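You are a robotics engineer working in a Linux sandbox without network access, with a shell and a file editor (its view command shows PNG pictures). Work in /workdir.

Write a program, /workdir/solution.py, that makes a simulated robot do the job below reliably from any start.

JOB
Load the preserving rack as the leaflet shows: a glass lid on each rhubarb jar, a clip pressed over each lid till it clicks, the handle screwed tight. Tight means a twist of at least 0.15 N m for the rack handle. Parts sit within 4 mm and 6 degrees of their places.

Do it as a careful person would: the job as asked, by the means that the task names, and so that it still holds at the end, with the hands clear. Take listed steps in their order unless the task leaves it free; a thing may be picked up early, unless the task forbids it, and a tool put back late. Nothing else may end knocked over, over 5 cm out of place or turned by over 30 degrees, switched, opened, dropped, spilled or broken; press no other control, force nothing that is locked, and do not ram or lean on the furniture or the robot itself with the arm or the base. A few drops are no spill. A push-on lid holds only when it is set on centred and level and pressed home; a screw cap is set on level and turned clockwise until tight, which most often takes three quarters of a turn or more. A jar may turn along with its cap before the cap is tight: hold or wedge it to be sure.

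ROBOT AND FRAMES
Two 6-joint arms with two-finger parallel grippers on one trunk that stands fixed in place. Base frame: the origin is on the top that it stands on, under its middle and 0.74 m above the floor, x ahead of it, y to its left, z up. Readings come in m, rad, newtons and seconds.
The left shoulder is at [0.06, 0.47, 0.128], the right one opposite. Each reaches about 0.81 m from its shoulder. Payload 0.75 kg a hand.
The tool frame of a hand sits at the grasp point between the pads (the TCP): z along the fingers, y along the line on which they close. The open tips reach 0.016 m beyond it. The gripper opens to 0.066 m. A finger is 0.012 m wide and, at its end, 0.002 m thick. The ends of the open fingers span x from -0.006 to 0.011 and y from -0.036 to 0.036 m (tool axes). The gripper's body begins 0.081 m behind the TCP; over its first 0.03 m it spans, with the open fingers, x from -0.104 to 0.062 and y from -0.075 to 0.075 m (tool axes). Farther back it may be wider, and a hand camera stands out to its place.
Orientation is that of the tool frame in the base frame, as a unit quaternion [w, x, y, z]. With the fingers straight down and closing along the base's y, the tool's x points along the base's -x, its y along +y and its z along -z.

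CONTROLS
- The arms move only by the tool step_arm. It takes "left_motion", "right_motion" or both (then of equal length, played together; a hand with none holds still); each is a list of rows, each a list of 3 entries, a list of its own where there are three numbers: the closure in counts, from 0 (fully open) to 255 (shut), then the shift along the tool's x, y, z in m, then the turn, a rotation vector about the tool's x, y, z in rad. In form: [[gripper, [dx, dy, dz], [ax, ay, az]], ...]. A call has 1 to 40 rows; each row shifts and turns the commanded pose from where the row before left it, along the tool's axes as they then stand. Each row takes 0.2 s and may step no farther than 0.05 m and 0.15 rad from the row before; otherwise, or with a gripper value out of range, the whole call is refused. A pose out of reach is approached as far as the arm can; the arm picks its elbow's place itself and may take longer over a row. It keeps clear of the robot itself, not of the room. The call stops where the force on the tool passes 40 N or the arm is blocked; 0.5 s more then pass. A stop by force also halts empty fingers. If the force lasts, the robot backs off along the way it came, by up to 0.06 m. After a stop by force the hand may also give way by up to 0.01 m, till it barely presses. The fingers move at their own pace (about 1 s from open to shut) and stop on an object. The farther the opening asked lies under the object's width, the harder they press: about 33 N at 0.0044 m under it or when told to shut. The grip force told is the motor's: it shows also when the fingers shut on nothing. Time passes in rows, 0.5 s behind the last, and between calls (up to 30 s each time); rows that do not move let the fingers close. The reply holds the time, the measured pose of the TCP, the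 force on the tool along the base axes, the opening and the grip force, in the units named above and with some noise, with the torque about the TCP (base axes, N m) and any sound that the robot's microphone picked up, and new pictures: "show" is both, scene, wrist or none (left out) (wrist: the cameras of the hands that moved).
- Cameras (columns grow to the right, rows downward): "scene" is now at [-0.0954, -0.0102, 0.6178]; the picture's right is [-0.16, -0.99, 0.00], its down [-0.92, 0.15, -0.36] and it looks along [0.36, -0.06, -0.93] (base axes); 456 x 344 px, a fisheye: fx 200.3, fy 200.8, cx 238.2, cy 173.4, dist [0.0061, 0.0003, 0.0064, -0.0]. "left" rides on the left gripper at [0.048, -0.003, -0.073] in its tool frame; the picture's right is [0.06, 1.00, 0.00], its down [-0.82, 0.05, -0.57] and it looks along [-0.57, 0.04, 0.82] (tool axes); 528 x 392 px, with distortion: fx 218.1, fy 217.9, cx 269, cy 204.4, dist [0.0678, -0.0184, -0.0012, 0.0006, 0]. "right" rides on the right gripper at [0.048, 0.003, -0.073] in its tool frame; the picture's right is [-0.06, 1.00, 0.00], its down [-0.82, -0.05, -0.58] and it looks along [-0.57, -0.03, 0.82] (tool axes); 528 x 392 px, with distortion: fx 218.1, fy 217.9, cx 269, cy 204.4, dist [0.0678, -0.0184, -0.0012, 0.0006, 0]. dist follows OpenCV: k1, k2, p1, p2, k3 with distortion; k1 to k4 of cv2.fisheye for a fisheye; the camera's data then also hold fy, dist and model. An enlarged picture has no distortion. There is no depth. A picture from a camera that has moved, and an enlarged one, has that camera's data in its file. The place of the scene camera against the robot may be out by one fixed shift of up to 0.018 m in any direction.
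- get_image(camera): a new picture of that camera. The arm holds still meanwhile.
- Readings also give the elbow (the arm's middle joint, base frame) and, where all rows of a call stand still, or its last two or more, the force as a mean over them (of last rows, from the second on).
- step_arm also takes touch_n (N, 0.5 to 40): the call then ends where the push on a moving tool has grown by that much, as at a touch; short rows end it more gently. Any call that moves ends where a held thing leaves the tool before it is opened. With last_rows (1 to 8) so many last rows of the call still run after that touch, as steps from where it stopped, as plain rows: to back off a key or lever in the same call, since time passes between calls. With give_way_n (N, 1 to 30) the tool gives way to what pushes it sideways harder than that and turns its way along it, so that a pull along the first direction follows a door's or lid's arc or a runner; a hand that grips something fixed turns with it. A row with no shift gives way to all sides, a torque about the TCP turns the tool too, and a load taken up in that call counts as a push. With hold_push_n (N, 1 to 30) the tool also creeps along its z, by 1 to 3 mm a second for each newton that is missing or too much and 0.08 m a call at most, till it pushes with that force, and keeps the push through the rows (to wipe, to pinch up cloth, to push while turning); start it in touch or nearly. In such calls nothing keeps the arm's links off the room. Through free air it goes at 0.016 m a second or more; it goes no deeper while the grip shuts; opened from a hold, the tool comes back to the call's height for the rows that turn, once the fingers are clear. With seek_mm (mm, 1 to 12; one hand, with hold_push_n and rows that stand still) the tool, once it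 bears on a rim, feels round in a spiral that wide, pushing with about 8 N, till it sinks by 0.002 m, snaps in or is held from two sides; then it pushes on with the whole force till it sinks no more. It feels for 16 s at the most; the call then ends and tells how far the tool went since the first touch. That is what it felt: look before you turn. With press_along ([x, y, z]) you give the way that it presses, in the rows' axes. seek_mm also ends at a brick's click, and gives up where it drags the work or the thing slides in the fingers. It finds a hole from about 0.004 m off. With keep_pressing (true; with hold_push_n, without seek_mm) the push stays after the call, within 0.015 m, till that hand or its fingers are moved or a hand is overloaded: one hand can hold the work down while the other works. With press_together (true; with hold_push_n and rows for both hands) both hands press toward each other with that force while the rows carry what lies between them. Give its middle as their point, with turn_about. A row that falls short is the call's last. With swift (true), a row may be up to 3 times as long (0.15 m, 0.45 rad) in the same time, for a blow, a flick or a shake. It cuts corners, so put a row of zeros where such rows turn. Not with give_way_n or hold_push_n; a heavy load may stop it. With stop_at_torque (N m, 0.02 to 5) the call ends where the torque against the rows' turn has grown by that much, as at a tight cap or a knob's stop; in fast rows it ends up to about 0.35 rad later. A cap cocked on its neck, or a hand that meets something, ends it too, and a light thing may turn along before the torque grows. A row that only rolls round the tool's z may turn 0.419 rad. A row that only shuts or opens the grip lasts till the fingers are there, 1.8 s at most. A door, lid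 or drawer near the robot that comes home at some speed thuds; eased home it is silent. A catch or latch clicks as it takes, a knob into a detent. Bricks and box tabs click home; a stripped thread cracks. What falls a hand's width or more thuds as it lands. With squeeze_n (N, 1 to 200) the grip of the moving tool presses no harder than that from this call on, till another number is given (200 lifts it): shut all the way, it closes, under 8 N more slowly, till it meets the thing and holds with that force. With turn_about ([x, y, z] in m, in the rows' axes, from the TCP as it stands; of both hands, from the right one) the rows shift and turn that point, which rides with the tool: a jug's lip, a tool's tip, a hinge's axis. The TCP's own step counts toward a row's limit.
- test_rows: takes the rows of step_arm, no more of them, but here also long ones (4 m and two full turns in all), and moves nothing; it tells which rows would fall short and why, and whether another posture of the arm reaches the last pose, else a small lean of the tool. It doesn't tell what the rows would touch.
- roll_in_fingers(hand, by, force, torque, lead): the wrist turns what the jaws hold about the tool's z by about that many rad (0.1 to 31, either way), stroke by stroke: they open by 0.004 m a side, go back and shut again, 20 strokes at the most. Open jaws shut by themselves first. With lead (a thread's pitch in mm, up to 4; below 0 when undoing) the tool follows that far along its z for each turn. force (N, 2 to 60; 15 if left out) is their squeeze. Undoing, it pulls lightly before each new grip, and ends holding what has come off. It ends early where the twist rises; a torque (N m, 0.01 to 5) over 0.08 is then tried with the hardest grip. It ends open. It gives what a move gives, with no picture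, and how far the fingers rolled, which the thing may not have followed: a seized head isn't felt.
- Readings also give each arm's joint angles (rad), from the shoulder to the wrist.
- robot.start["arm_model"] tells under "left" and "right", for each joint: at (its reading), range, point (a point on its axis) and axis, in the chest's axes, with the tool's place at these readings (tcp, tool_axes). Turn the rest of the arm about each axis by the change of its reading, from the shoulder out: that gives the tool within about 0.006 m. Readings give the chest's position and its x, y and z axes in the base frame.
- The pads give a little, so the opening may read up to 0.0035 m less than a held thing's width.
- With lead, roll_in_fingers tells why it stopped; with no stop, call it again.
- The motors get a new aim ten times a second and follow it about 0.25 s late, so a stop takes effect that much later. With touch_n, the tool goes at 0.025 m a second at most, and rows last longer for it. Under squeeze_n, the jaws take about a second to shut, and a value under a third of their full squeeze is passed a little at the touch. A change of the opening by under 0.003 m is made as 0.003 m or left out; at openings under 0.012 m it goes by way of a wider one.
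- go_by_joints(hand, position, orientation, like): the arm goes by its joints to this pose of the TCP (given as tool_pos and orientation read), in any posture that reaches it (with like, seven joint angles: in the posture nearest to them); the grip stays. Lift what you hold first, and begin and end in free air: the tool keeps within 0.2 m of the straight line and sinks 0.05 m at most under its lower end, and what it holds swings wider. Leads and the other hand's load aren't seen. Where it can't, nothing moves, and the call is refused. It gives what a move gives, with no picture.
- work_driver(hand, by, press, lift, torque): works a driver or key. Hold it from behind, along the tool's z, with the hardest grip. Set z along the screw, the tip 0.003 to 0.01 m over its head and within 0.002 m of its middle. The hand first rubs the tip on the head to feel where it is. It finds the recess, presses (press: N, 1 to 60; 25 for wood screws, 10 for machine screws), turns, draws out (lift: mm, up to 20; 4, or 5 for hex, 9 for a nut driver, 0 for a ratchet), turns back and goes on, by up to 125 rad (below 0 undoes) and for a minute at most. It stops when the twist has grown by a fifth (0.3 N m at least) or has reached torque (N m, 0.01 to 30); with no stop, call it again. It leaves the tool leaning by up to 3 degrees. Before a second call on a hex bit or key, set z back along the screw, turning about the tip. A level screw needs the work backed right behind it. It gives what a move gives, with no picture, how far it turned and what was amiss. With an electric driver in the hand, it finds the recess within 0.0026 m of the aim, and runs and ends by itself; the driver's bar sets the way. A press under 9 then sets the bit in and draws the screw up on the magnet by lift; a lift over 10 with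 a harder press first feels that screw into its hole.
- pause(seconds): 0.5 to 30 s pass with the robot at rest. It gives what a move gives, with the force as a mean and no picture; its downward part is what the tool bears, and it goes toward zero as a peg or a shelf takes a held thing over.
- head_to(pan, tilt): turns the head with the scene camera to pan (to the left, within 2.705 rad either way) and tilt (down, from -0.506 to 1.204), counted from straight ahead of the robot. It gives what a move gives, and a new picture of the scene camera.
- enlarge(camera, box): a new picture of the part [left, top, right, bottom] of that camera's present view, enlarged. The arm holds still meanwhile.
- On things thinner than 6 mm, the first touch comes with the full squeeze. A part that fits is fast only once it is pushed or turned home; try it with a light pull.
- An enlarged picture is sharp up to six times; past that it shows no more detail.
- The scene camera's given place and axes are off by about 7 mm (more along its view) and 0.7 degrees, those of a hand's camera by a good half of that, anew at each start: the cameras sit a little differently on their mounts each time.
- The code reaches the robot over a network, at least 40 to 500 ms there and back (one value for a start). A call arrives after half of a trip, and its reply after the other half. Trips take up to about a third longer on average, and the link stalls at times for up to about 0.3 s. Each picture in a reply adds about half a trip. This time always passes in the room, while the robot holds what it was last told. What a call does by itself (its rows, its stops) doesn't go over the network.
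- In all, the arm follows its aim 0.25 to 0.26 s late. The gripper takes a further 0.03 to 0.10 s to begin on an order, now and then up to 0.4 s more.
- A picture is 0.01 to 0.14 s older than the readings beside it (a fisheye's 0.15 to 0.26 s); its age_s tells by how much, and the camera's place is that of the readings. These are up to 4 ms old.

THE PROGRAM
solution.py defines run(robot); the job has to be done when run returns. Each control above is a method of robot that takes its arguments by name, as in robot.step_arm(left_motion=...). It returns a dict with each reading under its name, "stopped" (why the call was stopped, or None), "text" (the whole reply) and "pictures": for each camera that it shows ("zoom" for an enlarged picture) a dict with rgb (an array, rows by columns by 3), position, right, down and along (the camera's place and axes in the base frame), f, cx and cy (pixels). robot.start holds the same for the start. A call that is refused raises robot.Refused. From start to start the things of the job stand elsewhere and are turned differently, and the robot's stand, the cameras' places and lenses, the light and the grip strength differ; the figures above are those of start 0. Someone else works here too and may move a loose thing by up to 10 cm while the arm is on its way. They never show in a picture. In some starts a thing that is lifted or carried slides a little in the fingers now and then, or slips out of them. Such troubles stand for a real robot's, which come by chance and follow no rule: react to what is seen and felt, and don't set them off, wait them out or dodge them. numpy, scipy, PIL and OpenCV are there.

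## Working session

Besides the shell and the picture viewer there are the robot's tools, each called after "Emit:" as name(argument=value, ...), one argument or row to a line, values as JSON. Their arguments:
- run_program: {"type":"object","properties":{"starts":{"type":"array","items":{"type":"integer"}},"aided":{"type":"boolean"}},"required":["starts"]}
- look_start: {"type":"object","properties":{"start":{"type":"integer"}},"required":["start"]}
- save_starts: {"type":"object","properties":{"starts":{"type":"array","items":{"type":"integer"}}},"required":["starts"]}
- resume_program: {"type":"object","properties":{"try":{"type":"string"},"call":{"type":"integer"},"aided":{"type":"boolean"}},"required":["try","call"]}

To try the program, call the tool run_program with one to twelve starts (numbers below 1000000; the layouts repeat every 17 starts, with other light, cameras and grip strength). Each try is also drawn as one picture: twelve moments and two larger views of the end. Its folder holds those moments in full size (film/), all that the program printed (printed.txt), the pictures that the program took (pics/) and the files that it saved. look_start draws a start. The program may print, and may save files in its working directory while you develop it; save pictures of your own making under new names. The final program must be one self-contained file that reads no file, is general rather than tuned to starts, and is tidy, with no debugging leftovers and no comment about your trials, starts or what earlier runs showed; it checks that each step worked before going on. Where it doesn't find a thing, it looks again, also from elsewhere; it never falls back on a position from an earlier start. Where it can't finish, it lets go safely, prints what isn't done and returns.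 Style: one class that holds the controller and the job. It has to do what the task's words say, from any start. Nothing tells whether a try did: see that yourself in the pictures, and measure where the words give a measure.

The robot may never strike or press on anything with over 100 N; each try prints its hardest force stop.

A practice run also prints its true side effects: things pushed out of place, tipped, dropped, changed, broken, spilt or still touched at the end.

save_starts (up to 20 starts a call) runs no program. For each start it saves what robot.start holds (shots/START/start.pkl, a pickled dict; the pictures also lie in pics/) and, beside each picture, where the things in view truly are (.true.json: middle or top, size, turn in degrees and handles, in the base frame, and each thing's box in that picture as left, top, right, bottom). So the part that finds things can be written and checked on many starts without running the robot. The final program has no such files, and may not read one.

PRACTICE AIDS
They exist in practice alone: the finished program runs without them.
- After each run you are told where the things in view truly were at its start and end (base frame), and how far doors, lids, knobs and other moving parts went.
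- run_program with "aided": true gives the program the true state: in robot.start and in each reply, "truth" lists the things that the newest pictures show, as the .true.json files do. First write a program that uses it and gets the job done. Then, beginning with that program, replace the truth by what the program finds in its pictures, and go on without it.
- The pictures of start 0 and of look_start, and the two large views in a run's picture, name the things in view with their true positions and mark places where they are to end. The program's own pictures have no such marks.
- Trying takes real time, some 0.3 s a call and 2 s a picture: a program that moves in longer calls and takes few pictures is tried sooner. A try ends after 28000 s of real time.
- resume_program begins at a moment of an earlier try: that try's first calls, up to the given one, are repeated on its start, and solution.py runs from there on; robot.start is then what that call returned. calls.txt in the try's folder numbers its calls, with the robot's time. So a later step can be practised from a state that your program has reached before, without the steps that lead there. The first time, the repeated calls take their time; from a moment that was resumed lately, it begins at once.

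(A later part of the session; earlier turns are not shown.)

```bash
cd /workdir; cat src/c_control.py
```

```text
# ---------------------------------------------------------------- the job

TRIES = 4
SURE = 0.3

# Twists as the wrist reads them, in N m, with some 0.05 of its own friction: the one aimed at, and
# the one that will do if the rack turns along.  THREAD is the least that the handle turns till then, in rad.
TIGHT, FIRM, THREAD = 0.3, 0.22, 12

TILES = [np.array([x, y, 0.0]) for x in (0.1, 0.4, 0.7) for y in (-0.25, 0.05, 0.35)]

# The leaflet stands in the left arm's way.  It waits behind the arm, and gets there by this lane
# (x, y, yaw in degrees) between the arm's foot and the camera's mast.
LANE = [(np.array([x, y, 0.0]), about_z(np.radians(yaw))) for x, y, yaw in
        ((0.15, 0.265, 25), (0.05, 0.235, 8), (-0.05, 0.205, 5), (-0.14, 0.18, 12), (-0.21, 0.14, 30))]
RIDGE_AXES = turn([np.radians(150), 0, 0])
RIDGE_GRASP = RIDGE + 0.026 * RIDGE_AXES[:, 2]


class RackLoader:
    """The controller of the two arms and the job itself.  A step that goes wrong raises RuntimeError."""

    def __init__(self, robot):
        self.robot, self.now, self.clicked = robot, robot.start, False
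        self.left, self.right = self.new_arm("left"), self.new_arm("right")
        self.lose_aim(self.left)
        self.lose_aim(self.right)
        self.scene_shift = np.zeros(3)
        self.leaflet = self.leaflet_home = self.rack = None
        self.leaflet_known = False
        self.cups = [SimpleNamespace(point=cup, parts=[], tried=False) for cup in CUPS]
        self.stud = SimpleNamespace(point=np.zeros(3), parts=[], tried=False)
        self.loose, self.vacated, self.screwed = [], [], 0.0

    @staticmethod
    def new_arm(name):
        # aim: the commanded pose; way: how each joint last turned; trim and usual_trim: what the lag
        # model misses; skew: the turn from the read to the true axes; lens: the camera's shift.
        return SimpleNamespace(name=name, aim=None, aim_known=False, jaws=OPEN, held=None,
                               way=np.zeros(6), trim=np.zeros(6), usual_trim=np.zeros(6),
                               skew=np.eye(3), skew_doubt=0.06, lens=np.zeros(3))

    def assembly(self):
        """The rack and what is in place on it."""
        return [self.rack] + [part for slot in (*self.cups, self.stud) for part in slot.parts] if self.rack else []

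    def parts(self):
        for arm in self.left, self.right:
            if arm.held:
                self.carried(arm)
        return self.assembly() + self.loose + ([self.leaflet] if self.leaflet else [])

    # ------------------------------------------------------------ readings

    def call(self, control, **arguments):
        reply = getattr(self.robot, control)(**arguments)
        if "left_tool_pos" in reply:
            self.now = reply
        self.clicked |= any(sound in line for line in reply["text"].splitlines() if line.startswith("heard")
                            for sound in ("snap", "click"))
        return reply

    def read_pose(self, arm):
        w, x, y, z = self.now[arm.name + "_orientation"]
        return np.array(self.now[arm.name + "_tool_pos"]), Rotation.from_quat([x, y, z, w]).as_matrix()

    def read_joints(self, arm):
        rough = np.delete(self.now[arm.name + "_joint angles"], 2) * ([-1, 1, 1, -1, 1, -1] if arm is self.left else 1)
        return joints_for(arm.name, *self.read_pose(arm), rough)

    def opening(self, arm):
        return self.now[arm.name + "_opening"]

    def twist(self, arm):
        """The torque against a clockwise turn of the tool."""
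        return -self.read_pose(arm)[1][:, 2] @ self.now[arm.name + "_wrist_torque"]

    @staticmethod
    def skew_at(arm, p):
        waist = about_z(bearing(arm.name, p))
        return waist @ arm.skew @ waist.T

    def pose(self, arm):
        p, R = self.read_pose(arm)
        return p, self.skew_at(arm, p) @ R

    # ------------------------------------------------------------ motion

    def fix_aim(self, arm):
        """Makes the commanded pose known by commanding one; the hand must be in free air."""
        if not arm.aim_known:
            p, R = self.read_pose(arm)
            with suppress(self.robot.Refused):
                self.call("go_by_joints", hand=arm.name, position=(p + 0.012 * UP).tolist(),
                          orientation=list(self.now[arm.name + "_orientation"]))
                arm.aim, arm.aim_known, arm.trim = (p + 0.012 * UP, R), True, arm.usual_trim

    def lose_aim(self, arm):
        q = self.read_joints(arm)
        sag, play = joint_lag(arm.name, q)
        arm.aim, arm.aim_known = chain(arm.name, q + sag + arm.way * play)[2], False

    def play(self, arm, rows, **options):
        short = False
        for first in range(0, len(rows), 40):
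            reply = self.call("step_arm", **{arm.name + "_motion": rows[first:first + 40]}, **options)
            stop, short = reply["stopped"] or "", short or "out of reach" in reply["text"]
            if stop:
                arm.aim, arm.aim_known, arm.way = self.read_pose(arm), False, np.zeros(6)
            elif short:
                self.lose_aim(arm)
            if arm.held and ("left the tool" in stop or self.opening(arm) < arm.held.kind.width / 2):
                lost, arm.held = self.carried(arm), None
                raise RuntimeError(f"the {lost.kind.name} slipped out of the fingers")
            if stop:
                raise RuntimeError(stop)

    @staticmethod
    def still(arm, count=1):
        return [[arm.jaws, [0, 0, 0], [0, 0, 0]]] * count

    @staticmethod
    def rows_to(arm, pose):
        rows = []
        for p, R in between(arm.aim, pose, 0.049, 0.148):
            last_p, last_R = arm.aim
            rows.append([arm.jaws, (last_R.T @ (p - last_p)).tolist(), turn_of(last_R.T @ R).tolist()])
            arm.aim = p, R
        return rows

    def glide(self, arm, poses, pace=0.035, learn=True):
        """Moves through the poses in straight lines, leading each joint by its sag and friction."""
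        q, start, rows, shoulder_way = self.read_joints(arm), self.pose(arm), [], arm.way[1]
        origin = start[0]
        for end in poses:
            for p, R in between(start, end, pace, min(0.12, 4 * pace + 0.02)):
                ahead = joints_for(arm.name, p, self.skew_at(arm, p).T @ R, q)
                arm.way, q = np.clip(arm.way + (ahead - q) / 0.002, -1, 1), ahead
                if arm.aim_known and (norm(p - origin) > 0.05 or arm.way[1] * shoulder_way < -0.5):
                    arm.trim = arm.usual_trim
                sag, play = joint_lag(arm.name, q)
                rows += self.rows_to(arm, chain(arm.name, q + sag + arm.way * play + arm.trim)[2])
            start = end
        self.play(arm, rows + self.still(arm))
        if norm(self.pose(arm)[0] - start[0]) > 0.03:
            self.lose_aim(arm)
            raise RuntimeError(f"the {arm.name} hand does not get there")
        if learn:
            arm.trim = np.clip(arm.trim + q - self.read_joints(arm), -0.05, 0.05)
            if arm.aim_known:
                arm.usual_trim = 0.93 * arm.usual_trim + 0.07 * arm.trim

    def shift(self, arm, step, pace=0.01, learn=True):
        p, R = self.pose(arm)
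        self.glide(arm, [(p + step, R)], pace, learn)

    def steer(self, arm, point, goal, leeway=0.0009, headroom=0.002):
        """Brings a point that rides with the tool to the goal.

        The last millimetres sideways are left to the wrist, whose joints have the least friction.
        """
        miss = np.full(3, np.inf)
        for _ in range(6):
            p, R = self.pose(arm)
            before, miss, lever = miss, goal - p - R @ point, R @ (point + [0, 0, HAND])
            if norm(miss) > 0.006 and norm(miss - before) < 0.25 * norm(miss):
                raise RuntimeError(f"the {arm.name} hand is held up")
            if abs(miss[2]) > headroom or norm(miss[:2]) > 0.004:
                self.shift(arm, miss, 0.008)
            elif norm(miss[:2]) > leeway and -lever[2] > 0.7 * norm(lever):
                step = miss * FLAT - UP * (miss[:2] @ lever[:2]) / lever[2]
                turned = turn(np.cross(lever, step) / (lever @ lever)) @ R
                self.glide(arm, [(p + (turned - R)[:, 2] * HAND, turned)])
            else:
                return

    def roll(self, arm, angle):
        count = int(abs(angle) / 0.4) + 1
        arm.aim = arm.aim[0], arm.aim[1] @ about_z(angle)
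        self.play(arm, [[arm.jaws, [0, 0, 0], [0, 0, angle / count]]] * count + self.still(arm))

    def grip(self, arm, opening):
        arm.jaws = int(round(SHUT * (1 - opening / FULL_OPENING)))
        self.play(arm, self.still(arm))

    # ------------------------------------------------------------ room to move

    def carried(self, arm):
        """The held part, with its pose brought up to date."""
        part = arm.held
        p, R = self.pose(arm)
        part.p, part.R = p + R @ part.grasp[0], R @ part.grasp[1]
        return part

    def obstacles(self, but=None):
        """Rows of x, y, radius and top for everything that stands about."""
        return np.reshape([[*(part.p + part.R @ [x, y, 0])[:2], radius, part.p[2] + top]
                           for part in without(self.parts(), [self.left.held, self.right.held, but])
                           for x, y, radius, _, top in part.kind.solids], (-1, 4))

    @staticmethod
    def intrusion(points, obstacles, margin, ground=0.0):
        """How far the points would have to rise to clear the obstacles within the margin."""
        near = norm(points[:, None, :2] - obstacles[:, :2]) < obstacles[:, 2] + margin
        return ((near * obstacles[:, 3]).max(1, initial=ground) - points[:, 2]).max()

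    def bulk(self, arm):
        """Points on the gripper and on the foot of what it holds, in tool axes."""
        points = [gripper_points(self.opening(arm))]
        if arm.held:
            p, R = arm.held.grasp
            points += [(ring(radius, foot, n=8)[:, :3] + [x, y, 0]) @ R.T + p for x, y, radius, foot, _ in arm.held.kind.solids]
        return np.vstack(points)

    def raised_path(self, arm, stops):
        """Poses from here through the stops, raised over what is in the way; a held part stays low."""
        poses, bulk, obstacles = [self.pose(arm)], self.bulk(arm), self.obstacles()
        for stop in stops:
            poses += between(poses[-1], stop, 0.015, 0.07)
        places = np.array([p for p, _ in poses])
        along = np.r_[0, np.cumsum(norm(np.diff(places[:, :2], axis=0)))]
        gap = 0.014 if arm.held else 0.03
        least = places[:, 2] + gap + [self.intrusion(p + bulk @ R.T, obstacles, 0.012, BOARD) for p, R in poses]
        apart = np.abs(along[:, None] - along)
        places[:, 2] = np.max([(least - np.maximum(apart - 0.015, 0)).max(1),
                               places[0, 2] - 0.5 * along, places[-1, 2] - 0.5 * apart[-1]], axis=0)
        return [(p, R) for p, (_, R) in zip(places, poses)]

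    def travel(self, arm, p, R):
        """Goes to the pose, round or over what is in the way."""
        self.fix_aim(arm)
        start_p, start_R = self.pose(arm)
        half_turned, across = start_R @ turn(turn_of(start_R.T @ R) / 2), unit(np.cross(UP, p - start_p))

        def cost(poses):
            places = np.array([place for place, _ in poses])
            length = norm(np.diff(places[:, :2], axis=0)).sum()
            return length * (1 + 20 * places[:, 2].mean()) + sum(not in_reach(arm.name, *pose) for pose in poses)

        poses = min((self.raised_path(arm, [((start_p + p) / 2 + aside * across, half_turned), (p, R)])
                     for aside in (0, -0.04, 0.04, -0.08, 0.08, -0.13, 0.13)), key=cost)
        if arm.held:
            self.glide(arm, poses + [(p, R)], 0.022)
        else:
            self.glide(arm, poses[::2] + [poses[-1], (p, R)], 0.04)

    def rest(self, arm):
        x, y, _ = self.pose(arm)[0]
        if arm is self.left and x < 0.1 < y:
            self.follow_lane(arm, *LANE[0], 0.09)
        p, R = SHOULDER[arm.name] * FLAT + [0.3, 0, 0.24], hand_axes(0)
        self.travel(arm, p + UP * max(self.intrusion(p + self.bulk(arm) @ R.T, self.obstacles(), 0.03) + 0.04, 0), R)

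    # ------------------------------------------------------------ seeing with the hands

    def hand_view(self, arm):
        """A picture of the hand's camera, from where the camera truly is, with the fingers blanked."""
        view = make_view(self.call("get_image", camera=arm.name)["pictures"][arm.name])
        p, R = self.pose(arm)
        skew = self.skew_at(arm, p)
        view.eye, view.axes = p + skew @ (view.eye - p) + R @ arm.lens, view.axes @ skew.T
        w = self.opening(arm) / 2
        corners = np.array([[0.008, w - 0.001, 0.017], [-0.005, w - 0.001, 0.017], [-0.03, w + 0.003, -0.05],
                            [0.024, w + 0.004, -0.05], [0.024, w + 0.033, -0.055], [0.008, w + 0.003, 0.017]])
        for side in (-1, 1):
            rim = np.linspace(corners, np.roll(corners, -1, 0), 6).reshape(-1, 3) * [1, side, 1]
            cv2.fillConvexPoly(view.hidden, cv2.convexHull(project(view, rim @ R.T + p).astype(np.int32)), 1)
        return view

    def find_lens(self, arm):
        """Tells from the open fingertips how the camera sits on its mount."""
        view = self.hand_view(arm)
        view.hidden[:] = 0
        p, R = self.pose(arm)
        edges = moved(finger_outline(self.opening(arm)), p, R)
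        shifts = grid(0.008, 0.001, np.arange(-0.014, 0.015, 0.002)) @ view.axes
        shift = shifts[shift_scores(view, edges, shifts).argmax()]
        shift, _, quality = track(view, edges, p, [0.005] * 3 + [1e-5] * 3, shift, reaches=(3, 2, 2, 1, 1))
        if quality > SURE:
            arm.lens = arm.lens - R.T @ shift
        self.note("lens", round(quality, 2), arm.lens * 1e3)

    def fit(self, view, parts, mark, search, lean):
        """Fits the parts, as one body, to the view: a shift, a turn about the mark, and the quality."""
        edges, shifts = visible_edges(view.eye, parts, self.parts()), [np.zeros(3)]
        if search and len(edges):
            shifts = grid(search, 0.002, (-0.008, 0, 0.008))
            shifts = shifts[peaks(shifts, shift_scores(view, edges[::1 + len(edges) // 300], shifts), 4, 0.008)]
        spread = [0.01 if search else 0.003] * 3 + [lean, lean, 0.1 if search else 0.02]
        shift, spin, quality = max((track(view, edges, mark, spread, shift) for shift in shifts), key=lambda fit: fit[2])
        self.note("locate", view, moved(moved(edges, -mark, np.eye(3)), mark + shift, spin), parts, shift, spin, quality)
        return shift, spin, quality

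    def locate(self, arm, view, parts, mark, search, least=0.25):
        """Brings the poses of standing parts up to date; how they seem to lean corrects the arm's skew.

        `mark` is the point of them that is to come out truest.
        """
        shift, spin, quality = self.fit(view, parts, mark, search, arm.skew_doubt)
        if quality < least:
            raise RuntimeError(f"the {parts[0].kind.name} is not where it was")
        p, yaw = self.pose(arm)[0], about_z(yaw_of(spin))
        level = turn(-turn_of(spin @ yaw.T) * (1.0 if arm.skew_doubt > 0.03 else 0.6))
        waist = about_z(bearing(arm.name, p))
        arm.skew, arm.skew_doubt = waist.T @ level @ waist @ arm.skew, max(0.02, arm.skew_doubt / 2)
        view.eye, view.axes = p + level @ (view.eye - p), view.axes @ level.T
        for part in parts:
            part.p, part.R = p + level @ (mark + shift - p) + yaw @ (part.p - mark), yaw @ part.R

    def locate_rack(self, view, point, search):
        """Locates the rack with its load, truest at a point of it; if it fits poorly, looks all round."""
        body = self.assembly()
        quality = self.fit(view, body, self.on_rack(point), search, self.left.skew_doubt)[2]
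        if quality < 0.38:
            elsewhere = sightings(view, body, grid(0.12, 0.004), np.radians(np.arange(-30, 31, 6)),
                                  [self.left.held] if self.left.held else [])[0]
            self.note("wide", round(elsewhere[0], 2), (elsewhere[1][0].p - self.rack.p) * 1e3)
            if elsewhere[0] > max(quality + 0.06, 0.35):
                search = 0.004
                for part, seen in zip(body, elsewhere[1]):
                    part.p, part.R = seen.p, seen.R
        self.locate(self.left, view, body, self.on_rack(point), search)

    def locate_held(self, arm, view):
        """Measures how the held part lies between the pads; tells whether it is in sight and has not swung round."""
        part, (p, R) = self.carried(arm), self.pose(arm)
        pads, spread = p + R[:, 2] * part.kind.depth, [0.003, 0.001, 0.003, 0.02, 0.06, 0.02]

        def fitted(swing, search):
            seen = copied(part, pads, 0, turn(swing * R[:, 1]))
            edges, shifts = visible_edges(view.eye, [seen], []), grid(search, 0.001)[:, [0, 2, 1]] @ R.T
            shift, spin, quality = track(view, edges, pads, spread, shifts[shift_scores(view, edges, shifts).argmax()], R,
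                                         REACHES if search else REACHES[2:])
            return quality - 0.06 * (search > 0) - 0.04 * (swing != 0), swing, copied(seen, pads, shift, spin)

        fits, least = [fitted(0, 0), fitted(0, 0.014)], 0.6 * part.kind.sure
        if best_of(fits)[0] < least:
            fits += [fitted(swing, 0.024) for swing in np.arange(-6, 7) * 0.15]
        quality, swing, seen = best_of(fits)
        self.note("held", view, visible_edges(view.eye, [seen], []), [part], R.T @ (seen.p - part.p), R.T @ seen.R @ part.R.T @ R, quality)
        if quality >= least:
            part.grasp = R.T @ (seen.p - p), R.T @ seen.R
        return quality >= least and abs(swing) < 0.2

    # ------------------------------------------------------------ seeing the whole table

    def scene_view(self, control, **arguments):
        view = make_view(*self.call(control, camera="scene", **arguments)["pictures"].values())
        view.eye = view.eye + self.scene_shift
        return view

    def face(self, pan, tilt):
        self.call("head_to", pan=pan, tilt=tilt)
        return self.scene_view("get_image")

    def lookouts(self):
        """Batches of views, each with the middle of the ground it covers: from the head, then from the hands."""
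        overview, batch = self.face(0.3, 1.05), []
        for middle in TILES:
            corners = project(overview, middle + grid(0.19, 0.19, (0, 0.12)))
            box = np.clip([corners.min(0), corners.max(0)], 0, overview.hidden.shape[::-1])
            batch.append((self.scene_view("enlarge", box=box.round().astype(int).ravel().tolist()), middle))
        yield batch
        for arm, x, y in (self.left, 0.6, 0.3), (self.left, 0.45, 0.05), (self.right, 0.2, -0.15):
            middle = np.array([x, y, 0.0])
            heading = bearing(arm.name, middle)
            self.travel(arm, middle + about_z(heading) @ [-0.09, 0, 0.22], hand_axes(heading, 0.1))
            view = self.hand_view(arm)
            self.rest(arm)
            yield [(view, middle)]

    def survey(self):
        """Finds the rack and the parts that are not on it yet."""
        body = self.assembly() or [new_part(RACK, TILES[0], np.pi / 4)]
        wanted = {of_kind.name: count - sum(part.kind is of_kind for part in body)
                  for of_kind, count in ((JAR, 4), (LID, 4), (CLIP, 4), (HANDLE, 1))}
        racks, found = [], []
        for batch in self.lookouts():
            for view, middle in batch:
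                racks += sightings(view, posed(body, (middle - body[0].p) * FLAT), grid(0.16, 0.008),
                                   np.radians(np.arange(-40, 41, 10)), count=2)
            quality, seen = best_of(racks)
            if quality < 0.26:
                continue
            self.rack = body[0]
            for part, copy in zip(body, seen):
                part.p, part.R = copy.p, copy.R
            for view, middle in batch:
                for kinds in [JAR], [LID], [CLIP], [HANDLE, HOLDER]:
                    if wanted[kinds[0].name]:
                        found += sightings(view, [new_part(of_kind, middle + BOARD * UP) for of_kind in kinds], grid(0.16, 0.005),
                                           np.arange(4) * np.pi / 4 if kinds[0] is CLIP else [0], body, count=7)
            self.loose, missing = [], dict(wanted)
            for quality, parts in sorted(found, key=lambda pair: -pair[0]):
                apart = norm((parts[0].p - self.rack.p)[:2]) > 0.09 and all(norm(parts[0].p - other.p) > 0.04 for other in self.loose)
                if quality > SURE and apart and missing[parts[0].kind.name]:
                    self.loose += parts
                    missing[parts[0].kind.name] -= 1
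                    self.note("found", quality, parts[0])
            self.note("survey", round(best_of(racks)[0], 2), self.rack.p * 1e3, missing)
            if not any(missing.values()):
                return
        if best_of(racks)[0] < 0.26:
            raise RuntimeError("the rack is not in sight")
```

```bash
cd /workdir; cat src/b_vision.py
```

```text
# ---------------------------------------------------------------- edge models
# An edge list has a row for each sample: point, tangent, cue and weight.  RED edges have the
# redder side, DARK edges the darker side, on the tangent's left as the camera sees it.

ANY, RED, DARK = 0, 1, 2
CUE, WEIGHT = 6, 7


def edge_list(points, tangents, cue, weight):
    n = len(points)
    return np.column_stack([points, np.broadcast_to(tangents, (n, 3)), np.full(n, cue), np.full(n, weight)])


def segment(a, b, cue=ANY, n=8, weight=1.0):
    a, b = np.array(a, float), np.array(b, float)
    return edge_list(a + (np.arange(n)[:, None] + 0.5) / n * (b - a), unit(b - a), cue, weight)


def ring(radius, z, cue=ANY, n=40, weight=1.0, way=1):
    angle = np.arange(n) * 2 * np.pi / n
    c, s = np.cos(angle), np.sin(angle)
    return edge_list(np.c_[radius * c, radius * s, np.full(n, z)], way * np.c_[-s, c, 0 * c], cue, weight)


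def flanks(radius, z0, z1, eye, cue=ANY, n=8, weight=1.0):
    """The two straight outlines of an upright cylinder."""
    distance, toward = norm(eye[:2]), np.arctan2(eye[1], eye[0])
    aside = np.arccos(min(1, radius / distance))
    lines = []
    for angle, heights in ((toward + aside, (z0, z1)), (toward - aside, (z1, z0))):
        ends = [[radius * np.cos(angle), radius * np.sin(angle), z] for z in heights]
        lines.append(segment(*ends, cue, n, weight * (distance > radius)))
    return np.vstack(lines)


def block_outline(centre, half, rounding, eye, cue):
    half, eye = half - rounding, eye - centre
    lines = []
    for k in range(3):
        i, j = (k + 1) % 3, (k + 2) % 3
        for si, sj in ((-1, -1), (-1, 1), (1, -1), (1, 1)):
            if (si * eye[i] > half[i]) != (sj * eye[j] > half[j]):
                middle, along = np.zeros(3), np.eye(3)[k]
                middle[i], middle[j] = si * half[i], sj * half[j]
                outward = unit(np.cross(along, eye - middle))
                way = np.sign(outward @ middle)
                middle += centre + way * outward * rounding
                lines.append(segment(middle - way * along * half[k], middle + way * along * half[k], cue, 8))
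    return np.vstack(lines)


def weighted(edges, factor):
    edges[:, WEIGHT] *= factor
    return edges


def near_side(edges, eye):
    return ((eye[:2] - edges[:, :2]) * edges[:, :2]).sum(1) > 0


def near_half(edges, eye):
    return edges[near_side(edges, eye)]


def far_half(edges, eye):
    return edges[~near_side(edges, eye)]


def radius_seen_at(edges, eye, z):
    """How far from the axis the lines of sight through the edges pass the height z."""
    return norm(eye[:2] + (edges[:, :2] - eye[:2]) * (z - eye[2]) / (edges[:, 2:3] - eye[2] + 1e-9))


def behind_box(points, eye, centre, half):
    sight = eye - points + 1e-12
    a, b = (centre - half - points) / sight, (centre + half - points) / sight
    return np.maximum(np.minimum(a, b).max(1), 0) < np.minimum(np.maximum(a, b).min(1), 1)


def behind_cylinder(points, eye, radius, z0, z1):
    sight = eye - points + 1e-12
    t0, t1 = np.sort(np.clip([(z0 - points[:, 2]) / sight[:, 2], (z1 - points[:, 2]) / sight[:, 2]], 0, 1), axis=0)
    t = np.clip(-(points[:, :2] * sight[:, :2]).sum(1) / (sight[:, :2] ** 2).sum(1), t0, t1)
    return (t1 > t0) & (norm(points[:, :2] + t[:, None] * sight[:, :2]) < radius)


def jar_outline(eye):
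    mouth, fruit, top = ring(0.0241, 0.075, RED), ring(0.0236, 0.0641, RED), ring(0.028, 0.075)
    mouth[radius_seen_at(mouth, eye, 0.0641) > 0.0236, CUE:] = ANY, 0.5
    return np.vstack([mouth, fruit[radius_seen_at(fruit, eye, 0.075) < 0.0241],
                      weighted(top, 1 - 0.6 * near_side(top, eye)), near_half(ring(0.028, 0.0669), eye),
                      near_half(ring(0.0251, 0.0059, RED, weight=0.5), eye),
                      near_half(ring(0.0276, 0.001, weight=0.5), eye),
                      flanks(0.0251, 0.008, 0.052, eye, RED, weight=0.5), flanks(0.0276, 0.004, 0.052, eye, weight=0.5)])


def lid_outline(eye):
    rubber = ring(0.028, 0.0085, RED)
    rubber[near_side(rubber, eye), 2] -= 0.0024
    return np.vstack([rubber, ring(0.0226, 0.0085, RED, way=-1), far_half(ring(0.0275, 0.018, weight=0.5), eye)])


CLIP_BLOCK = np.array([0, 0, 0.0336]), np.array([0.0097, 0.0067, 0.0064])


def clip_outline(eye):
    x, y, z = 0.0295, 0.0092, 0.0272
    front = y * np.sign(eye[1])
    steel = np.vstack([line for side in (-1, 1) for line in (
        segment([-x, side * y, z], [x, side * y, z], n=16), segment([side * x, -y, z], [side * x, y, z], n=6),
        segment([side * x, front, 0.025], [side * x, front, 0.007], n=6, weight=0.5))])
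    centre, half = CLIP_BLOCK
    return np.vstack([block_outline(centre, half, 0.0015, eye, RED),
                      steel[~behind_box(steel[:, :3], eye, centre, half + 0.001 * FLAT)]])


CUPS = np.array([[0.045, 0.045, 0], [-0.045, 0.045, 0], [-0.045, -0.045, 0], [0.045, -0.045, 0]])
CUP_FLOOR, CUP_RIM = 0.007, 0.027


def rack_outline(eye):
    lines = [ring(0.009, 0.0155, n=12)]
    for k, cup in enumerate(CUPS):
        for line in ring(0.0314, CUP_RIM, n=32), near_half(ring(0.0314, CUP_FLOOR, n=24, weight=0.4), eye - cup):
            line[:, :3] += cup
            lines.append(line)
        R = about_z(k * np.pi / 2)
        z = 0 if R[:, 0] @ eye > 0.0834 else CUP_FLOOR
        lines.append(segment(R @ [0.0834, -0.06, z], R @ [0.0834, 0.06, z], n=16))
    edges = np.vstack(lines)
    for cup in CUPS:
        points = edges[:, :3] - cup
        edges = edges[(norm(points[:, :2]) < 0.032) | ~behind_cylinder(points, eye - cup, 0.033, 0, CUP_RIM)]
    return edges


def handle_outline(eye):
    shaft = np.vstack([flanks(0.0047, 0.036, 0.106, eye, n=12), flanks(0.0078, 0.001, 0.028, eye, n=6),
                       near_half(ring(0.0075, 0.0, n=16), eye)])
    shoulder = far_half(ring(0.0157, 0.1354, n=24), eye)
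    return np.vstack([shaft[~behind_cylinder(shaft[:, :3], eye, 0.0165, 0.114, 0.141)],
                      flanks(0.0157, 0.1144, 0.1354, eye), near_half(ring(0.0157, 0.1144, n=24), eye),
                      ring(0.0118, 0.141, n=20), shoulder[radius_seen_at(shoulder, eye, 0.141) > 0.0133]])


def holder_outline(eye):
    top = ring(0.018, 0.04, RED, n=28)
    top[near_side(top, eye), CUE:] = ANY, 0.4
    return np.vstack([top, ring(0.0093, 0.04, DARK, n=16), flanks(0.018, 0.002, 0.038, eye, RED, n=6),
                      near_half(ring(0.018, 0, RED, n=28), eye)])


RIDGE = np.array([0, 0.056, 0.263])


def leaflet_outline(eye):
    """A leaning card on a flat foot, both paler than the table."""
    face = np.array([[-0.21, -0.093, 0.005], RIDGE - [0.21, 0, 0], RIDGE + [0.21, 0, 0], [0.21, -0.093, 0.005]])
    foot = np.array([[-0.21, -0.096, 0.002], [-0.21, 0.096, 0.002], [0.21, 0.096, 0.002], [0.21, -0.096, 0.002]])
    face = face[::1 if np.cross(face[3] - face[0], face[1] - face[0]) @ (eye - face[0]) > 0 else -1]
    sides = list(zip(face, np.roll(face, -1, 0)))
    low = np.vstack([segment(a, b, DARK, n) for a, b, n in zip(foot, foot[1:], (10, 20, 10))])
    free = np.any([(low[:, :3] - eye) @ np.cross(a - eye, b - eye) < 0 for a, b in sides], axis=0)
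    return np.vstack([segment(a, b, DARK, int(60 * norm(b - a))) for a, b in sides] + [low[free]])


def finger_outline(opening):
    lines = []
    for side in (-1, 1):
        front, rear = np.array([0.0075, side * opening / 2, 0.016]), np.array([-0.0025, side * opening / 2, 0.016])
        outer = front + [0, side * 0.002, 0]
        for a, b in ((outer + np.array([0.216, side * 0.397, -1]) * 0.025, outer),
                     (0.9 * front + 0.1 * rear, 0.1 * front + 0.9 * rear),
                     (rear, rear + np.array([-0.353, side * 0.095, -1]) * 0.03)):
            lines.append(segment(*((a, b)[::side]), DARK, 10))
    return np.vstack(lines)


def kind(name, outline, solids, **more):
    """`solids` are upright cylinders (x, y, radius, foot, top) that enclose the part."""
    return SimpleNamespace(name=name, outline=outline, solids=np.array(solids), height=max(s[4] for s in solids), **more)


# sure: the quality of a fit that shows it is there; mark: the height that pictures fix best; grip: the height that the pads take; depth: where on the
# pads, beyond the TCP; width: between the pads; lean: the most with which it is put in its place;
# seat: the height of its foot on the rack; entry: how far it slides down onto that seat.
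JAR = kind("jar", jar_outline, [[0, 0, 0.029, 0, 0.074]],
           sure=0.36, mark=0.072, grip=0.06, depth=0.0, width=0.056, lean=0.36, seat=0.007, entry=0.02)
LID = kind("lid", lid_outline, [[0, 0, 0.029, 0.004, 0.018]],
           sure=0.36, mark=0.0085, grip=0.0135, depth=0.01, width=0.056, lean=0.36, seat=0.076, entry=0.006)
CLIP = kind("clip", clip_outline, [[x, 0, 0.012, 0, 0.028] for x in (-0.023, -0.008, 0.008, 0.023)] + [[0, 0, 0.012, 0.027, 0.04]],
            sure=0.3, mark=0.03, grip=0.0355, depth=0.01, width=0.019, lean=0.22, seat=0.068, entry=0.026)
HANDLE = kind("handle", handle_outline, [[0, 0, 0.006, 0, 0.107], [0, 0, 0.017, 0.107, 0.141]],
              sure=0.2, mark=0.125, grip=0.124, depth=0.0, width=0.031, lean=np.inf, seat=0.02, entry=0.004)
RACK = kind("rack", rack_outline, [[x, y, 0.033, 0, CUP_RIM] for x, y, _ in CUPS])
LEAFLET = kind("leaflet", leaflet_outline, [[x, y, 0.04, 0, top] for x in np.linspace(-0.18, 0.18, 7)
                                            for y, top in ((-0.06, 0.1), (-0.01, 0.2), (0.056, 0.265))], width=0.003)
HOLDER = kind("holder", holder_outline, [[0, 0, 0.018, 0, 0.04]])
BOARD = 0.009


def new_part(of_kind, p, yaw=0.0):
    return SimpleNamespace(kind=of_kind, p=np.array(p, float), R=about_z(yaw))


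def without(parts, unwanted):
    return [part for part in parts if not any(part is other for other in unwanted)]


def moved(edges, p, R):
    return np.column_stack([edges[:, :3] @ R.T + p, edges[:, 3:6] @ R.T, edges[:, CUE:]])


def copied(part, pivot, shift, spin):
    return SimpleNamespace(kind=part.kind, p=pivot + shift + spin @ (part.p - pivot), R=spin @ part.R)


def posed(parts, shift, angle=0.0):
    """Copies of the parts, turned about the first of them and shifted."""
    return [copied(part, parts[0].p, shift, about_z(angle)) for part in parts]


def visible_edges(eye, parts, others):
    """The edges of the parts that none of the others hides from the eye."""
    found = []
    for part in parts:
        edges = moved(part.kind.outline(part.R.T @ (eye - part.p)), part.p, part.R)
        for other in others:
            if other is not part and norm(np.cross(other.p - eye, unit(part.p - eye))) < 0.25:
                points, from_eye = (edges[:, :3] - other.p) @ other.R, (eye - other.p) @ other.R
                for x, y, *cylinder in other.kind.solids:
                    edges[behind_cylinder(points - [x, y, 0], from_eye - [x, y, 0], *cylinder), WEIGHT] = 0
        found.append(edges[edges[:, WEIGHT] > 0])
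    return np.vstack(found)


# ---------------------------------------------------------------- pictures

def make_view(picture):
    rgb = np.asarray(picture["rgb"])
    return SimpleNamespace(rgb=rgb, log=np.log(rgb.astype(np.float32) + 12), slopes={},
                           eye=np.array(picture["position"], float),
                           axes=np.array([picture["right"], picture["down"], picture["along"]], float),
                           f=np.array([picture["f"], picture.get("fy", picture["f"])]),
                           centre=np.array([picture["cx"], picture["cy"]]), dist=picture.get("dist"),
                           fisheye=picture.get("model") == "fisheye", hidden=np.zeros(rgb.shape[:2], np.uint8))


def project(view, points):
    seen = (points - view.eye) @ view.axes.T
    xy, z, k = seen[..., :2], seen[..., 2:], view.dist
    r = norm(xy)[..., None] + 1e-12
    if view.fisheye:
        angle = np.arctan2(r, z)
        xy = xy * angle * np.polyval([*k[::-1], 1], angle ** 2) / r
    else:
        xy = xy / np.maximum(z, 0.2 * r)
        if k is not None:
            r2 = np.minimum((xy ** 2).sum(-1, keepdims=True), 3)
            skewed = np.array([k[3], k[2]])
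            xy = xy * (1 + k[0] * r2 + k[1] * r2 ** 2 + 2 * (xy @ skewed)[..., None]) + r2 * skewed
    return xy * view.f + view.centre


def edge_pixels(view, points, tangents):
    """Where edge points lie in the picture, their normals there, and which of them are in sight."""
    pixels = project(view, points)
    along = unit(project(view, points + tangents * 1e-4) - pixels)
    limit = np.array(view.hidden.shape[::-1]) - 3
    index = np.clip(pixels, 0, limit).astype(int)
    sight = np.all((pixels > 2) & (pixels < limit), -1) & (view.hidden[index[..., 1], index[..., 0]] == 0)
    return pixels, along[..., ::-1] * [1, -1], sight


def edge_response(view, pixels, normals, cue, blur):
    """The contrast across supposed edges, and a score from -1 to 1 for how like an edge they are."""
    if blur not in view.slopes:
        smooth = cv2.GaussianBlur(view.log, (0, 0), blur) * np.float32(np.hypot(blur, 1) / 8)
        view.slopes[blur] = [cv2.Sobel(smooth, cv2.CV_32F, *order) for order in ((1, 0), (0, 1))]
    gx, gy = [cv2.remap(slope, pixels.astype(np.float32), None, cv2.INTER_LINEAR) for slope in view.slopes[blur]]
    nx, ny = normals[..., :1], normals[..., 1:]

    def contrast(slope):
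        red, light = slope[..., 0] - slope[..., 1], slope.mean(-1)
        return np.where(cue == ANY, np.hypot(light, red), np.where(cue == RED, 1.5 * red, -light))

    across, along = contrast(gx * nx + gy * ny), np.abs(contrast(gy * nx - gx * ny))
    return across, (across - along * (cue == ANY)) / (np.hypot(across, along) + np.where(cue == DARK, 0.06, 0.02))


def grid(half, step, heights=(0.0,)):
    ticks = np.arange(-round(half / step), round(half / step) + 1) * step
    return np.array([[x, y, z] for x in ticks for y in ticks for z in heights])


def shift_scores(view, edges, shifts, blur=2.0):
    """How well the picture shows the edges under each of the shifts."""
    scores = []
    for some in np.array_split(shifts, 1 + len(shifts) * len(edges) // 200000):
        pixels, normals, sight = edge_pixels(view, edges[:, :3] + some[:, None], edges[:, 3:6])
        weight = sight * edges[:, WEIGHT]
        score = edge_response(view, pixels, normals, edges[:, CUE], blur)[1]
        scores.append((score * weight).sum(1) / (0.7 * weight.sum(1) + 0.3 * edges[:, WEIGHT].sum()))
    return np.concatenate(scores)


def peaks(shifts, scores, count, apart):
    """The indices of the best scores whose shifts lie apart from each other."""
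    scores, found = scores.copy(), []
    for _ in range(count):
        if scores.max() > -np.inf:
            found.append(scores.argmax())
            scores[norm(shifts[:, :2] - shifts[found[-1], :2]) < apart] = -np.inf
    return found


def nearest_edges(view, pixels, normals, cue, reach):
    """The offset along each normal to the likeliest edge in the picture, and how sure that is."""
    offsets = np.arange(-int(2.5 * reach + 2), int(2.5 * reach + 2) + 1.0)
    strength, score = edge_response(view, pixels + offsets[:, None, None] * normals, normals, cue, 1.0)
    peak = (strength[1:-1] > strength[:-2]) & (strength[1:-1] >= strength[2:])
    sure = peak * np.maximum(score[1:-1], 0) ** 2 * np.exp(-0.5 * (offsets[1:-1, None] / reach) ** 2)
    best, each = sure.argmax(0), np.arange(len(pixels))
    a, b, c = strength[best, each], strength[best + 1, each], strength[best + 2, each]
    return offsets[best + 1] + np.clip(0.5 * (a - c) / (a - 2 * b + c - 1e-9), -0.5, 0.5), sure[best, each]


REACHES = 5, 4, 3, 3, 2, 2, 1.5, 1.5, 1, 1


def track(view, edges, pivot, spread, shift=(0, 0, 0), axes=np.eye(3), reaches=REACHES):
    """Fits the edges to the picture as a rigid body.

    `spread` is the expected size of its shift and of its turn about the pivot, along `axes`.
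    Returns the shift, the turn and the share of the edges in sight that were met.
    """
    if len(edges) < 10:
        return np.array(shift, float), np.eye(3), 0.0
    scale = np.kron(np.eye(2), axes) * spread
    state = np.linalg.solve(scale, np.r_[shift, 0, 0, 0])
    for reach in reaches:
        motion = scale @ state
        spin = turn(motion[3:])
        arms = (edges[:, :3] - pivot) @ spin.T
        points = pivot + motion[:3] + arms
        pixels, normals, sight = edge_pixels(view, points, edges[:, 3:6] @ spin.T)
        push = np.stack([((project(view, points + d * 1e-5) - pixels) * normals).sum(1) * 1e5 for d in np.eye(3)], 1)
        jacobian = np.hstack([push, np.cross(arms, push)]) @ scale
        offsets, sure = nearest_edges(view, pixels, normals, edges[:, CUE], reach)
        weight = sight * edges[:, WEIGHT]
        firm = jacobian.T * (sure * weight / (reach ** 2 + 2))
        state = state + np.linalg.solve(firm @ jacobian + np.eye(6), firm @ offsets - state)
    motion = scale @ state
    return motion[:3], turn(motion[3:]), (sure * weight).sum() / (weight.sum() + 8)


def sightings(view, parts, shifts, angles=(0.0,), others=(), count=3):
    """The likeliest places of the parts, as one upright body: pairs of quality and posed copies, best first."""
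    distance, step = norm(view.eye - parts[0].p), np.diff(np.unique(shifts[:, 0]))[0]
    blur = np.clip(round(0.4 * step * view.f[0] / distance), 1.5, 4)
    tiles, scores = np.round(shifts[:, :2] / (0.5 * distance)), np.zeros((len(angles), len(shifts)))
    for tile in np.unique(tiles, axis=0):
        inside = np.all(tiles == tile, axis=1)
        middle = shifts[inside].mean(0)
        for k, angle in enumerate(angles):
            body = posed(parts, middle, angle)
            edges = visible_edges(view.eye, body, body)
            scores[k, inside] = shift_scores(view, edges[::1 + len(edges) // 120], shifts[inside] - middle, blur)
    found = []
    for k in peaks(shifts, scores.max(0), count, max(0.02, 2.5 * step)):
        body = posed(parts, shifts[k], angles[scores[:, k].argmax()])
        edges = visible_edges(view.eye, body, body + list(others))
        shift, spin, quality = track(view, edges, body[0].p, [step, step, 0.004, 0.01, 0.01, 0.1])
        found.append((quality, posed(body, shift, yaw_of(spin))))
    return sorted(found, key=lambda pair: -pair[0])


def best_of(pairs):
    return max(pairs, key=lambda pair: pair[0])


def spot_leaflet(view, middle, shifts, angles):
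    """The likeliest pose of the leaflet, which may stand tipped back, with its quality."""
    found = []
    for tip in 0, -0.17:
        guess = SimpleNamespace(kind=LEAFLET, p=middle * FLAT + 0.015 * UP, R=turn([tip, 0, 0]))
        for _, (leaflet,) in sightings(view, [guess], shifts, angles, count=4):
            for _ in range(3):
                shift, spin, quality = track(view, visible_edges(view.eye, [leaflet], []), leaflet.p,
                                             [0.02] * 3 + [0.07, 0.03, 0.05], axes=leaflet.R)
                leaflet.p, leaflet.R = leaflet.p + shift, spin @ leaflet.R
            found.append((quality, leaflet))
    return best_of(found)
```

```bash
cd /workdir; cat src/a_geometry.py; cat src/z_dev.py; cat src/t5.py src/t6.py; cat mk.sh
```

```text
"""Loads the preserving rack: four jars, a glass lid and a spring clip on each, and the screwed handle.

Parts are found by fitting edge models to the pictures.  The arms are soft and their readings are
skewed, so every grasp and every placing is steered by the hand's own camera.
"""
from contextlib import suppress
from functools import partial
from types import SimpleNamespace

import cv2
import numpy as np
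from scipy.spatial.transform import Rotation

UP = np.array([0.0, 0.0, 1.0])
FLAT = np.array([1.0, 1.0, 0.0])
OPEN, SHUT = 0, 255
FULL_OPENING = 0.066


# ---------------------------------------------------------------- geometry

def unit(v):
    return v / (np.linalg.norm(v, axis=-1, keepdims=True) + 1e-12)


def norm(v):
    return np.linalg.norm(v, axis=-1)


def turn(vector):
    return Rotation.from_rotvec(vector).as_matrix()


def turn_of(matrix):
    return Rotation.from_matrix(matrix).as_rotvec()


def about_y(angle):
    c, s = np.cos(angle), np.sin(angle)
    return np.array([[c, 0, s], [0, 1, 0], [-s, 0, c]])


def about_z(angle):
    c, s = np.cos(angle), np.sin(angle)
    return np.array([[c, -s, 0], [s, c, 0], [0, 0, 1]])


def wrap(angle, period=2 * np.pi):
    return (angle + period / 2) % period - period / 2


def yaw_of(R):
    return np.arctan2(R[1, 0] - R[0, 1], R[0, 0] + R[1, 1])


def tilt_of(R):
    return np.arccos(np.clip(R[2, 2], -1, 1))


def hand_axes(heading, lean=0.0):
    """Fingers down, leaning by `lean` toward `heading`, with the camera on the side behind."""
    return about_z(heading) @ about_y(np.pi - lean)


def heading_of(R):
    return np.arctan2(-R[0, 1], R[1, 1])


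def between(start, end, step, angle_step):
    """Poses from just after `start` up to `end`, no farther apart than the given steps."""
    (p0, R0), (p1, R1) = start, end
    spin = turn_of(R0.T @ R1)
    count = max(1, int(np.ceil(max(norm(p1 - p0) / step, norm(spin) / angle_step))))
    return [(p0 + (p1 - p0) * i / count, R0 @ turn(spin * i / count)) for i in range(1, count + 1)]


# ---------------------------------------------------------------- the arms

SHOULDER = {"left": np.array([0.06, 0.47, 0.128]), "right": np.array([0.06, -0.47, 0.128])}
UPPER_ARM, FOREARM, HAND = np.array([0.05955, 0.0, 0.3]), 0.3, 0.1997
WRIST_REACH = 0.583
JOINT_RANGE = np.array([[-3.0, -1.75, 0.1, -2.3, 0.22, -2.9], [3.0, 1.18, 2.75, 2.3, 2.05, 2.9]])


def bearing(hand, p):
    return np.arctan2(p[1] - SHOULDER[hand][1], p[0] - SHOULDER[hand][0])


def chain(hand, q):
    """Place and axis of each joint, and the pose of the tool."""
    R = about_z(q[0])
    axes = [UP, R[:, 1], R[:, 1]]
    R = R @ about_y(q[1])
    elbow = SHOULDER[hand] + R @ UPPER_ARM
    R = R @ about_y(q[2])
    wrist = elbow + R[:, 2] * FOREARM
    R = R @ about_z(q[3])
    axes += [R[:, 2], R[:, 1]]
    R = R @ about_y(q[4]) @ about_z(q[5])
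    places = [SHOULDER[hand], SHOULDER[hand], elbow, wrist, wrist, wrist]
    return np.array(places), np.array(axes + [R[:, 2]]), (wrist + R[:, 2] * HAND, R)


def joints_for(hand, p, R, near=None):
    wrist = p - R[:, 2] * HAND - SHOULDER[hand]
    upper, kink = norm(UPPER_ARM), np.arctan2(UPPER_ARM[0], UPPER_ARM[2])
    bend = np.arccos(np.clip((wrist @ wrist - upper ** 2 - FOREARM ** 2) / (2 * upper * FOREARM), -1, 0.99))
    rise = np.arctan2(norm(wrist[:2]), wrist[2]) - np.arctan2(FOREARM * np.sin(bend), upper + FOREARM * np.cos(bend))
    waist = np.arctan2(wrist[1], wrist[0])
    M = (about_z(waist) @ about_y(rise + bend)).T @ R
    q = np.array([waist, rise - kink, bend + kink, np.arctan2(M[1, 2], M[0, 2]),
                  np.arccos(np.clip(M[2, 2], -1, 1)), np.arctan2(M[2, 1], -M[2, 0])])
    if near is None:
        return q
    flipped = q * [1, 1, 1, 1, -1, 1] + [0, 0, 0, np.pi, 0, np.pi]
    return min((near + wrap(option - near) for option in (q, flipped)), key=lambda option: np.abs(option - near).sum())


def in_reach(hand, p, R):
    """Whether the pose leaves the joints some room; the more the hand leans, the straighter the elbow may be."""
    q = joints_for(hand, p, R)
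    stretch = norm(p - R[:, 2] * HAND - SHOULDER[hand]) - 0.016 * norm(R[:2, 2])
    return stretch < WRIST_REACH and np.all(q > JOINT_RANGE[0]) and np.all(q < JOINT_RANGE[1])


def joint_lag(hand, q):
    """How far each soft joint sags under the arm's weight, and how far friction makes it trail."""
    places, axes, (tool, _) = chain(hand, q)

    def lever(point, joint):
        return axes[joint] @ np.cross(UP, point - places[joint])

    elbow, wrist = places[2], places[3]
    shoulder_load = (0.9 * lever(elbow, 1) + lever(wrist, 1) + 0.5 * lever(tool, 1)) / 2.4
    elbow_load = (lever(wrist, 2) + 0.5 * lever(tool, 2)) / 1.5
    sag = -np.array([0, 60 * shoulder_load, 22 * elbow_load, 40 * lever(tool, 3), 30 * lever(tool, 4), 0])
    play = np.array([2.5, 8 + 31 * abs(shoulder_load), 7, 2, 3.5, 2.5])
    return sag / 1000, play / 1000


def gripper_points(opening):
    """Points on the outside of the gripper, in tool axes."""
    points = []
    for side in (-1, 1):
        for back in np.linspace(0, 0.09, 7):
            y = side * (opening / 2 + 0.002 + 0.4 * back)
            points += [[0.008 + 0.2 * back, y, 0.016 - back], [-0.004 - 0.35 * back, y, 0.016 - back]]
        points.append([0.062, side * 0.018, -0.066])
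    points += [[x, y, z] for x in (-0.104, -0.05, 0.0, 0.062) for y in np.linspace(-0.075, 0.075, 5)
               for z in (-0.081, -0.12)]
    return np.array(points)



import pickle, time, re, base64, zlib, io, traceback
np.set_printoptions(precision=1, suppress=True, linewidth=200)
NAMES = {'rhubarb jar': JAR, 'glass lid': LID, 'spring clip': CLIP, 'rack handle': HANDLE, 'preserving rack': RACK, 'preserving rack leaflet': LEAFLET}
KINDS = {k.name: k for k in list(globals().values()) if isinstance(k, SimpleNamespace) and hasattr(k, 'solids')}
def dumps(o):
    f = io.BytesIO(); P = type('P', (pickle.Pickler,), {'persistent_id': lambda s, x: x.name if isinstance(x, SimpleNamespace) and hasattr(x, 'solids') else None}); P(f).dump(o); return base64.b64encode(zlib.compress(f.getvalue())).decode()
def loads(b): return type('U', (pickle.Unpickler,), {'persistent_load': lambda s, n: KINDS[n]})(io.BytesIO(zlib.decompress(base64.b64decode(b)))).load()
def draw(view, edges, scale=2):
    im = cv2.resize(((view.rgb[:, :, ::-1] / 255.) ** .75 * 255).astype(np.uint8), None, fx=scale, fy=scale, interpolation=cv2.INTER_CUBIC)
    u, _, ok = edge_pixels(view, edges[:, :3], edges[:, 3:6])
    for q, c in zip(u[ok], edges[ok, 6]): cv2.circle(im, tuple(int(z) for z in (q + .5) * scale), 1, [(0, 255, 255), (255, 0, 0), (0, 255, 0)][int(c)], -1)
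    return im
class Dev(RackLoader):
    def __init__(s, robot):
        super().__init__(robot); s.log = []; s.marks = {}; s.text = open('notes.txt', 'w'); s.truth = robot.start.get('truth') or []; s.fits = []; s.last = None
    def call(s, control, **k):
        r = super().call(control, **k)
        if r.get('truth'): s.truth = r['truth']
        s.log.append((control, k, {a: b for a, b in r.items() if a != 'pictures'}, {c: {a: b for a, b in p.items() if a != 'rgb'} for c, p in r.get('pictures', {}).items()}))
        if r.get('stopped'): s.say('STOPPED', r['stopped'])
        for line in r['text'].split('\n'):
            if not re.match(r'(left|right)_|time_s|chest|head pan|(left|right) joints allow|taken|stops so far|stopped|[\d.]+ times', line): s.say('TEXT', line[:400])
        return r
    def say(s, *a): print(len(s.log), *a, file=s.text, flush=True)
    def glide(s, arm, poses, *a, **k):
        p0 = s.pose(arm)[0]; super().glide(arm, poses, *a, **k); p, R = s.pose(arm); B = about_z(bearing(arm.name, p)).T
        s.say('  glide', arm.name[0], B @ (poses[-1][0] - p0) * 1e3, 'err', B @ (p - poses[-1][0]) * 1e3, 'trim', arm.trim * 1e3, 'F', np.array(s.now[arm.name + '_ft_force']))
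    def note(s, what, *a):
        if what in ('locate', 'held'):
            view, edges, parts, shift, spin, q = a
            s.say(what, parts[0].kind.name, 'shift', shift * 1e3, 'turn', np.degrees(turn_of(spin)), 'q %.2f' % q, 'skew', np.degrees(turn_of(s.left.skew)))
            cv2.imwrite('v%03d_%s_%s.jpg' % (len(s.log), what, parts[0].kind.name), draw(view, edges), [1, 80])
            s.fits.append((len(s.log), what, view.eye.copy(), view.axes.copy(), [(p.kind.name, p.p.copy(), p.R.copy()) for p in parts], [(p.kind.name, p.p.copy(), p.R.copy()) for p in s.parts()], shift, spin, q, s.pose(s.left)))
        elif what == 'leaflet':
            view, q, P = a; s.say('leaflet q %.2f' % q, P.p * 1e3, np.degrees([yaw_of(P.R), tilt_of(P.R)]), s.true(P))
            cv2.imwrite('v%03d_leaflet.jpg' % len(s.log), draw(view, visible_edges(view.eye, [P], [])), [1, 80])
        elif what == 'found': s.say('  found', a[1].kind.name, '%.2f' % a[0], a[1].p * 1e3)
        elif what in ('over', 'down'):
            arm = s.left; part = s.carried(arm)
            if part.kind is HANDLE:
                s.say('TRUE', s.true(part), s.true(s.rack))
            s.say(what, part.kind.name, (part.p - s.seat(a[0], part.kind)) * 1e3, 'tilt %.1f' % np.degrees(tilt_of(part.R)))
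        elif what == 'inspect': s.say('inspect', a[0].kind.name, *a[1:], s.true(a[0]))
        elif what == 'done': s.play(s.left, s.still(s.left)); s.say('DONE', a[0], 't %.0f' % s.now['time_s']); s.mark(a[0])
        elif what == 'trouble': s.say('TROUBLE', a[0], [f.name for f in traceback.extract_tb(a[0].__traceback__)][1:])
        else: s.say(what, *a)
    def save(s): pickle.dump(s.log, open('log.pkl', 'wb')); pickle.dump(s.marks, open('marks.pkl', 'wb')); pickle.dump(s.fits, open('fits.pkl', 'wb'))
    def mark(s, name):
        s.marks[name] = (len(s.log), dumps({k: v for k, v in s.__dict__.items() if k not in ('robot', 'now', 'log', 'text', 'marks', 'truth', 'fits')}))
    def restore(s, blob): s.__dict__.update(loads(blob))
    def true(s, part):
        T = [t for t in s.truth if NAMES.get(t['name']) is part.kind]
        if not T: return ''
        t = min(T, key=lambda t: norm(np.array(t['centre'][:2]) - part.p[:2])); return 'true %s foot %s yaw %s tilt %s' % (t['centre'][:2], t['foot_top_z'][0], t['yaw'], t['tilt'])
def run(robot):
    s = Dev(robot)
    try: s.run()
    finally: s.save()
def run(robot):
    s = Dev(robot); s.restore(BLOB)
    try: s.attempt(partial(s.load, CLIP), s.take_stock)
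    finally: s.save()
#!/bin/sh
cd /workdir/src && cat a_geometry.py b_vision.py c_control.py d_job.py z_dev.py "$@" > ../solution.py && cd .. && python3 -c "import solution"
```

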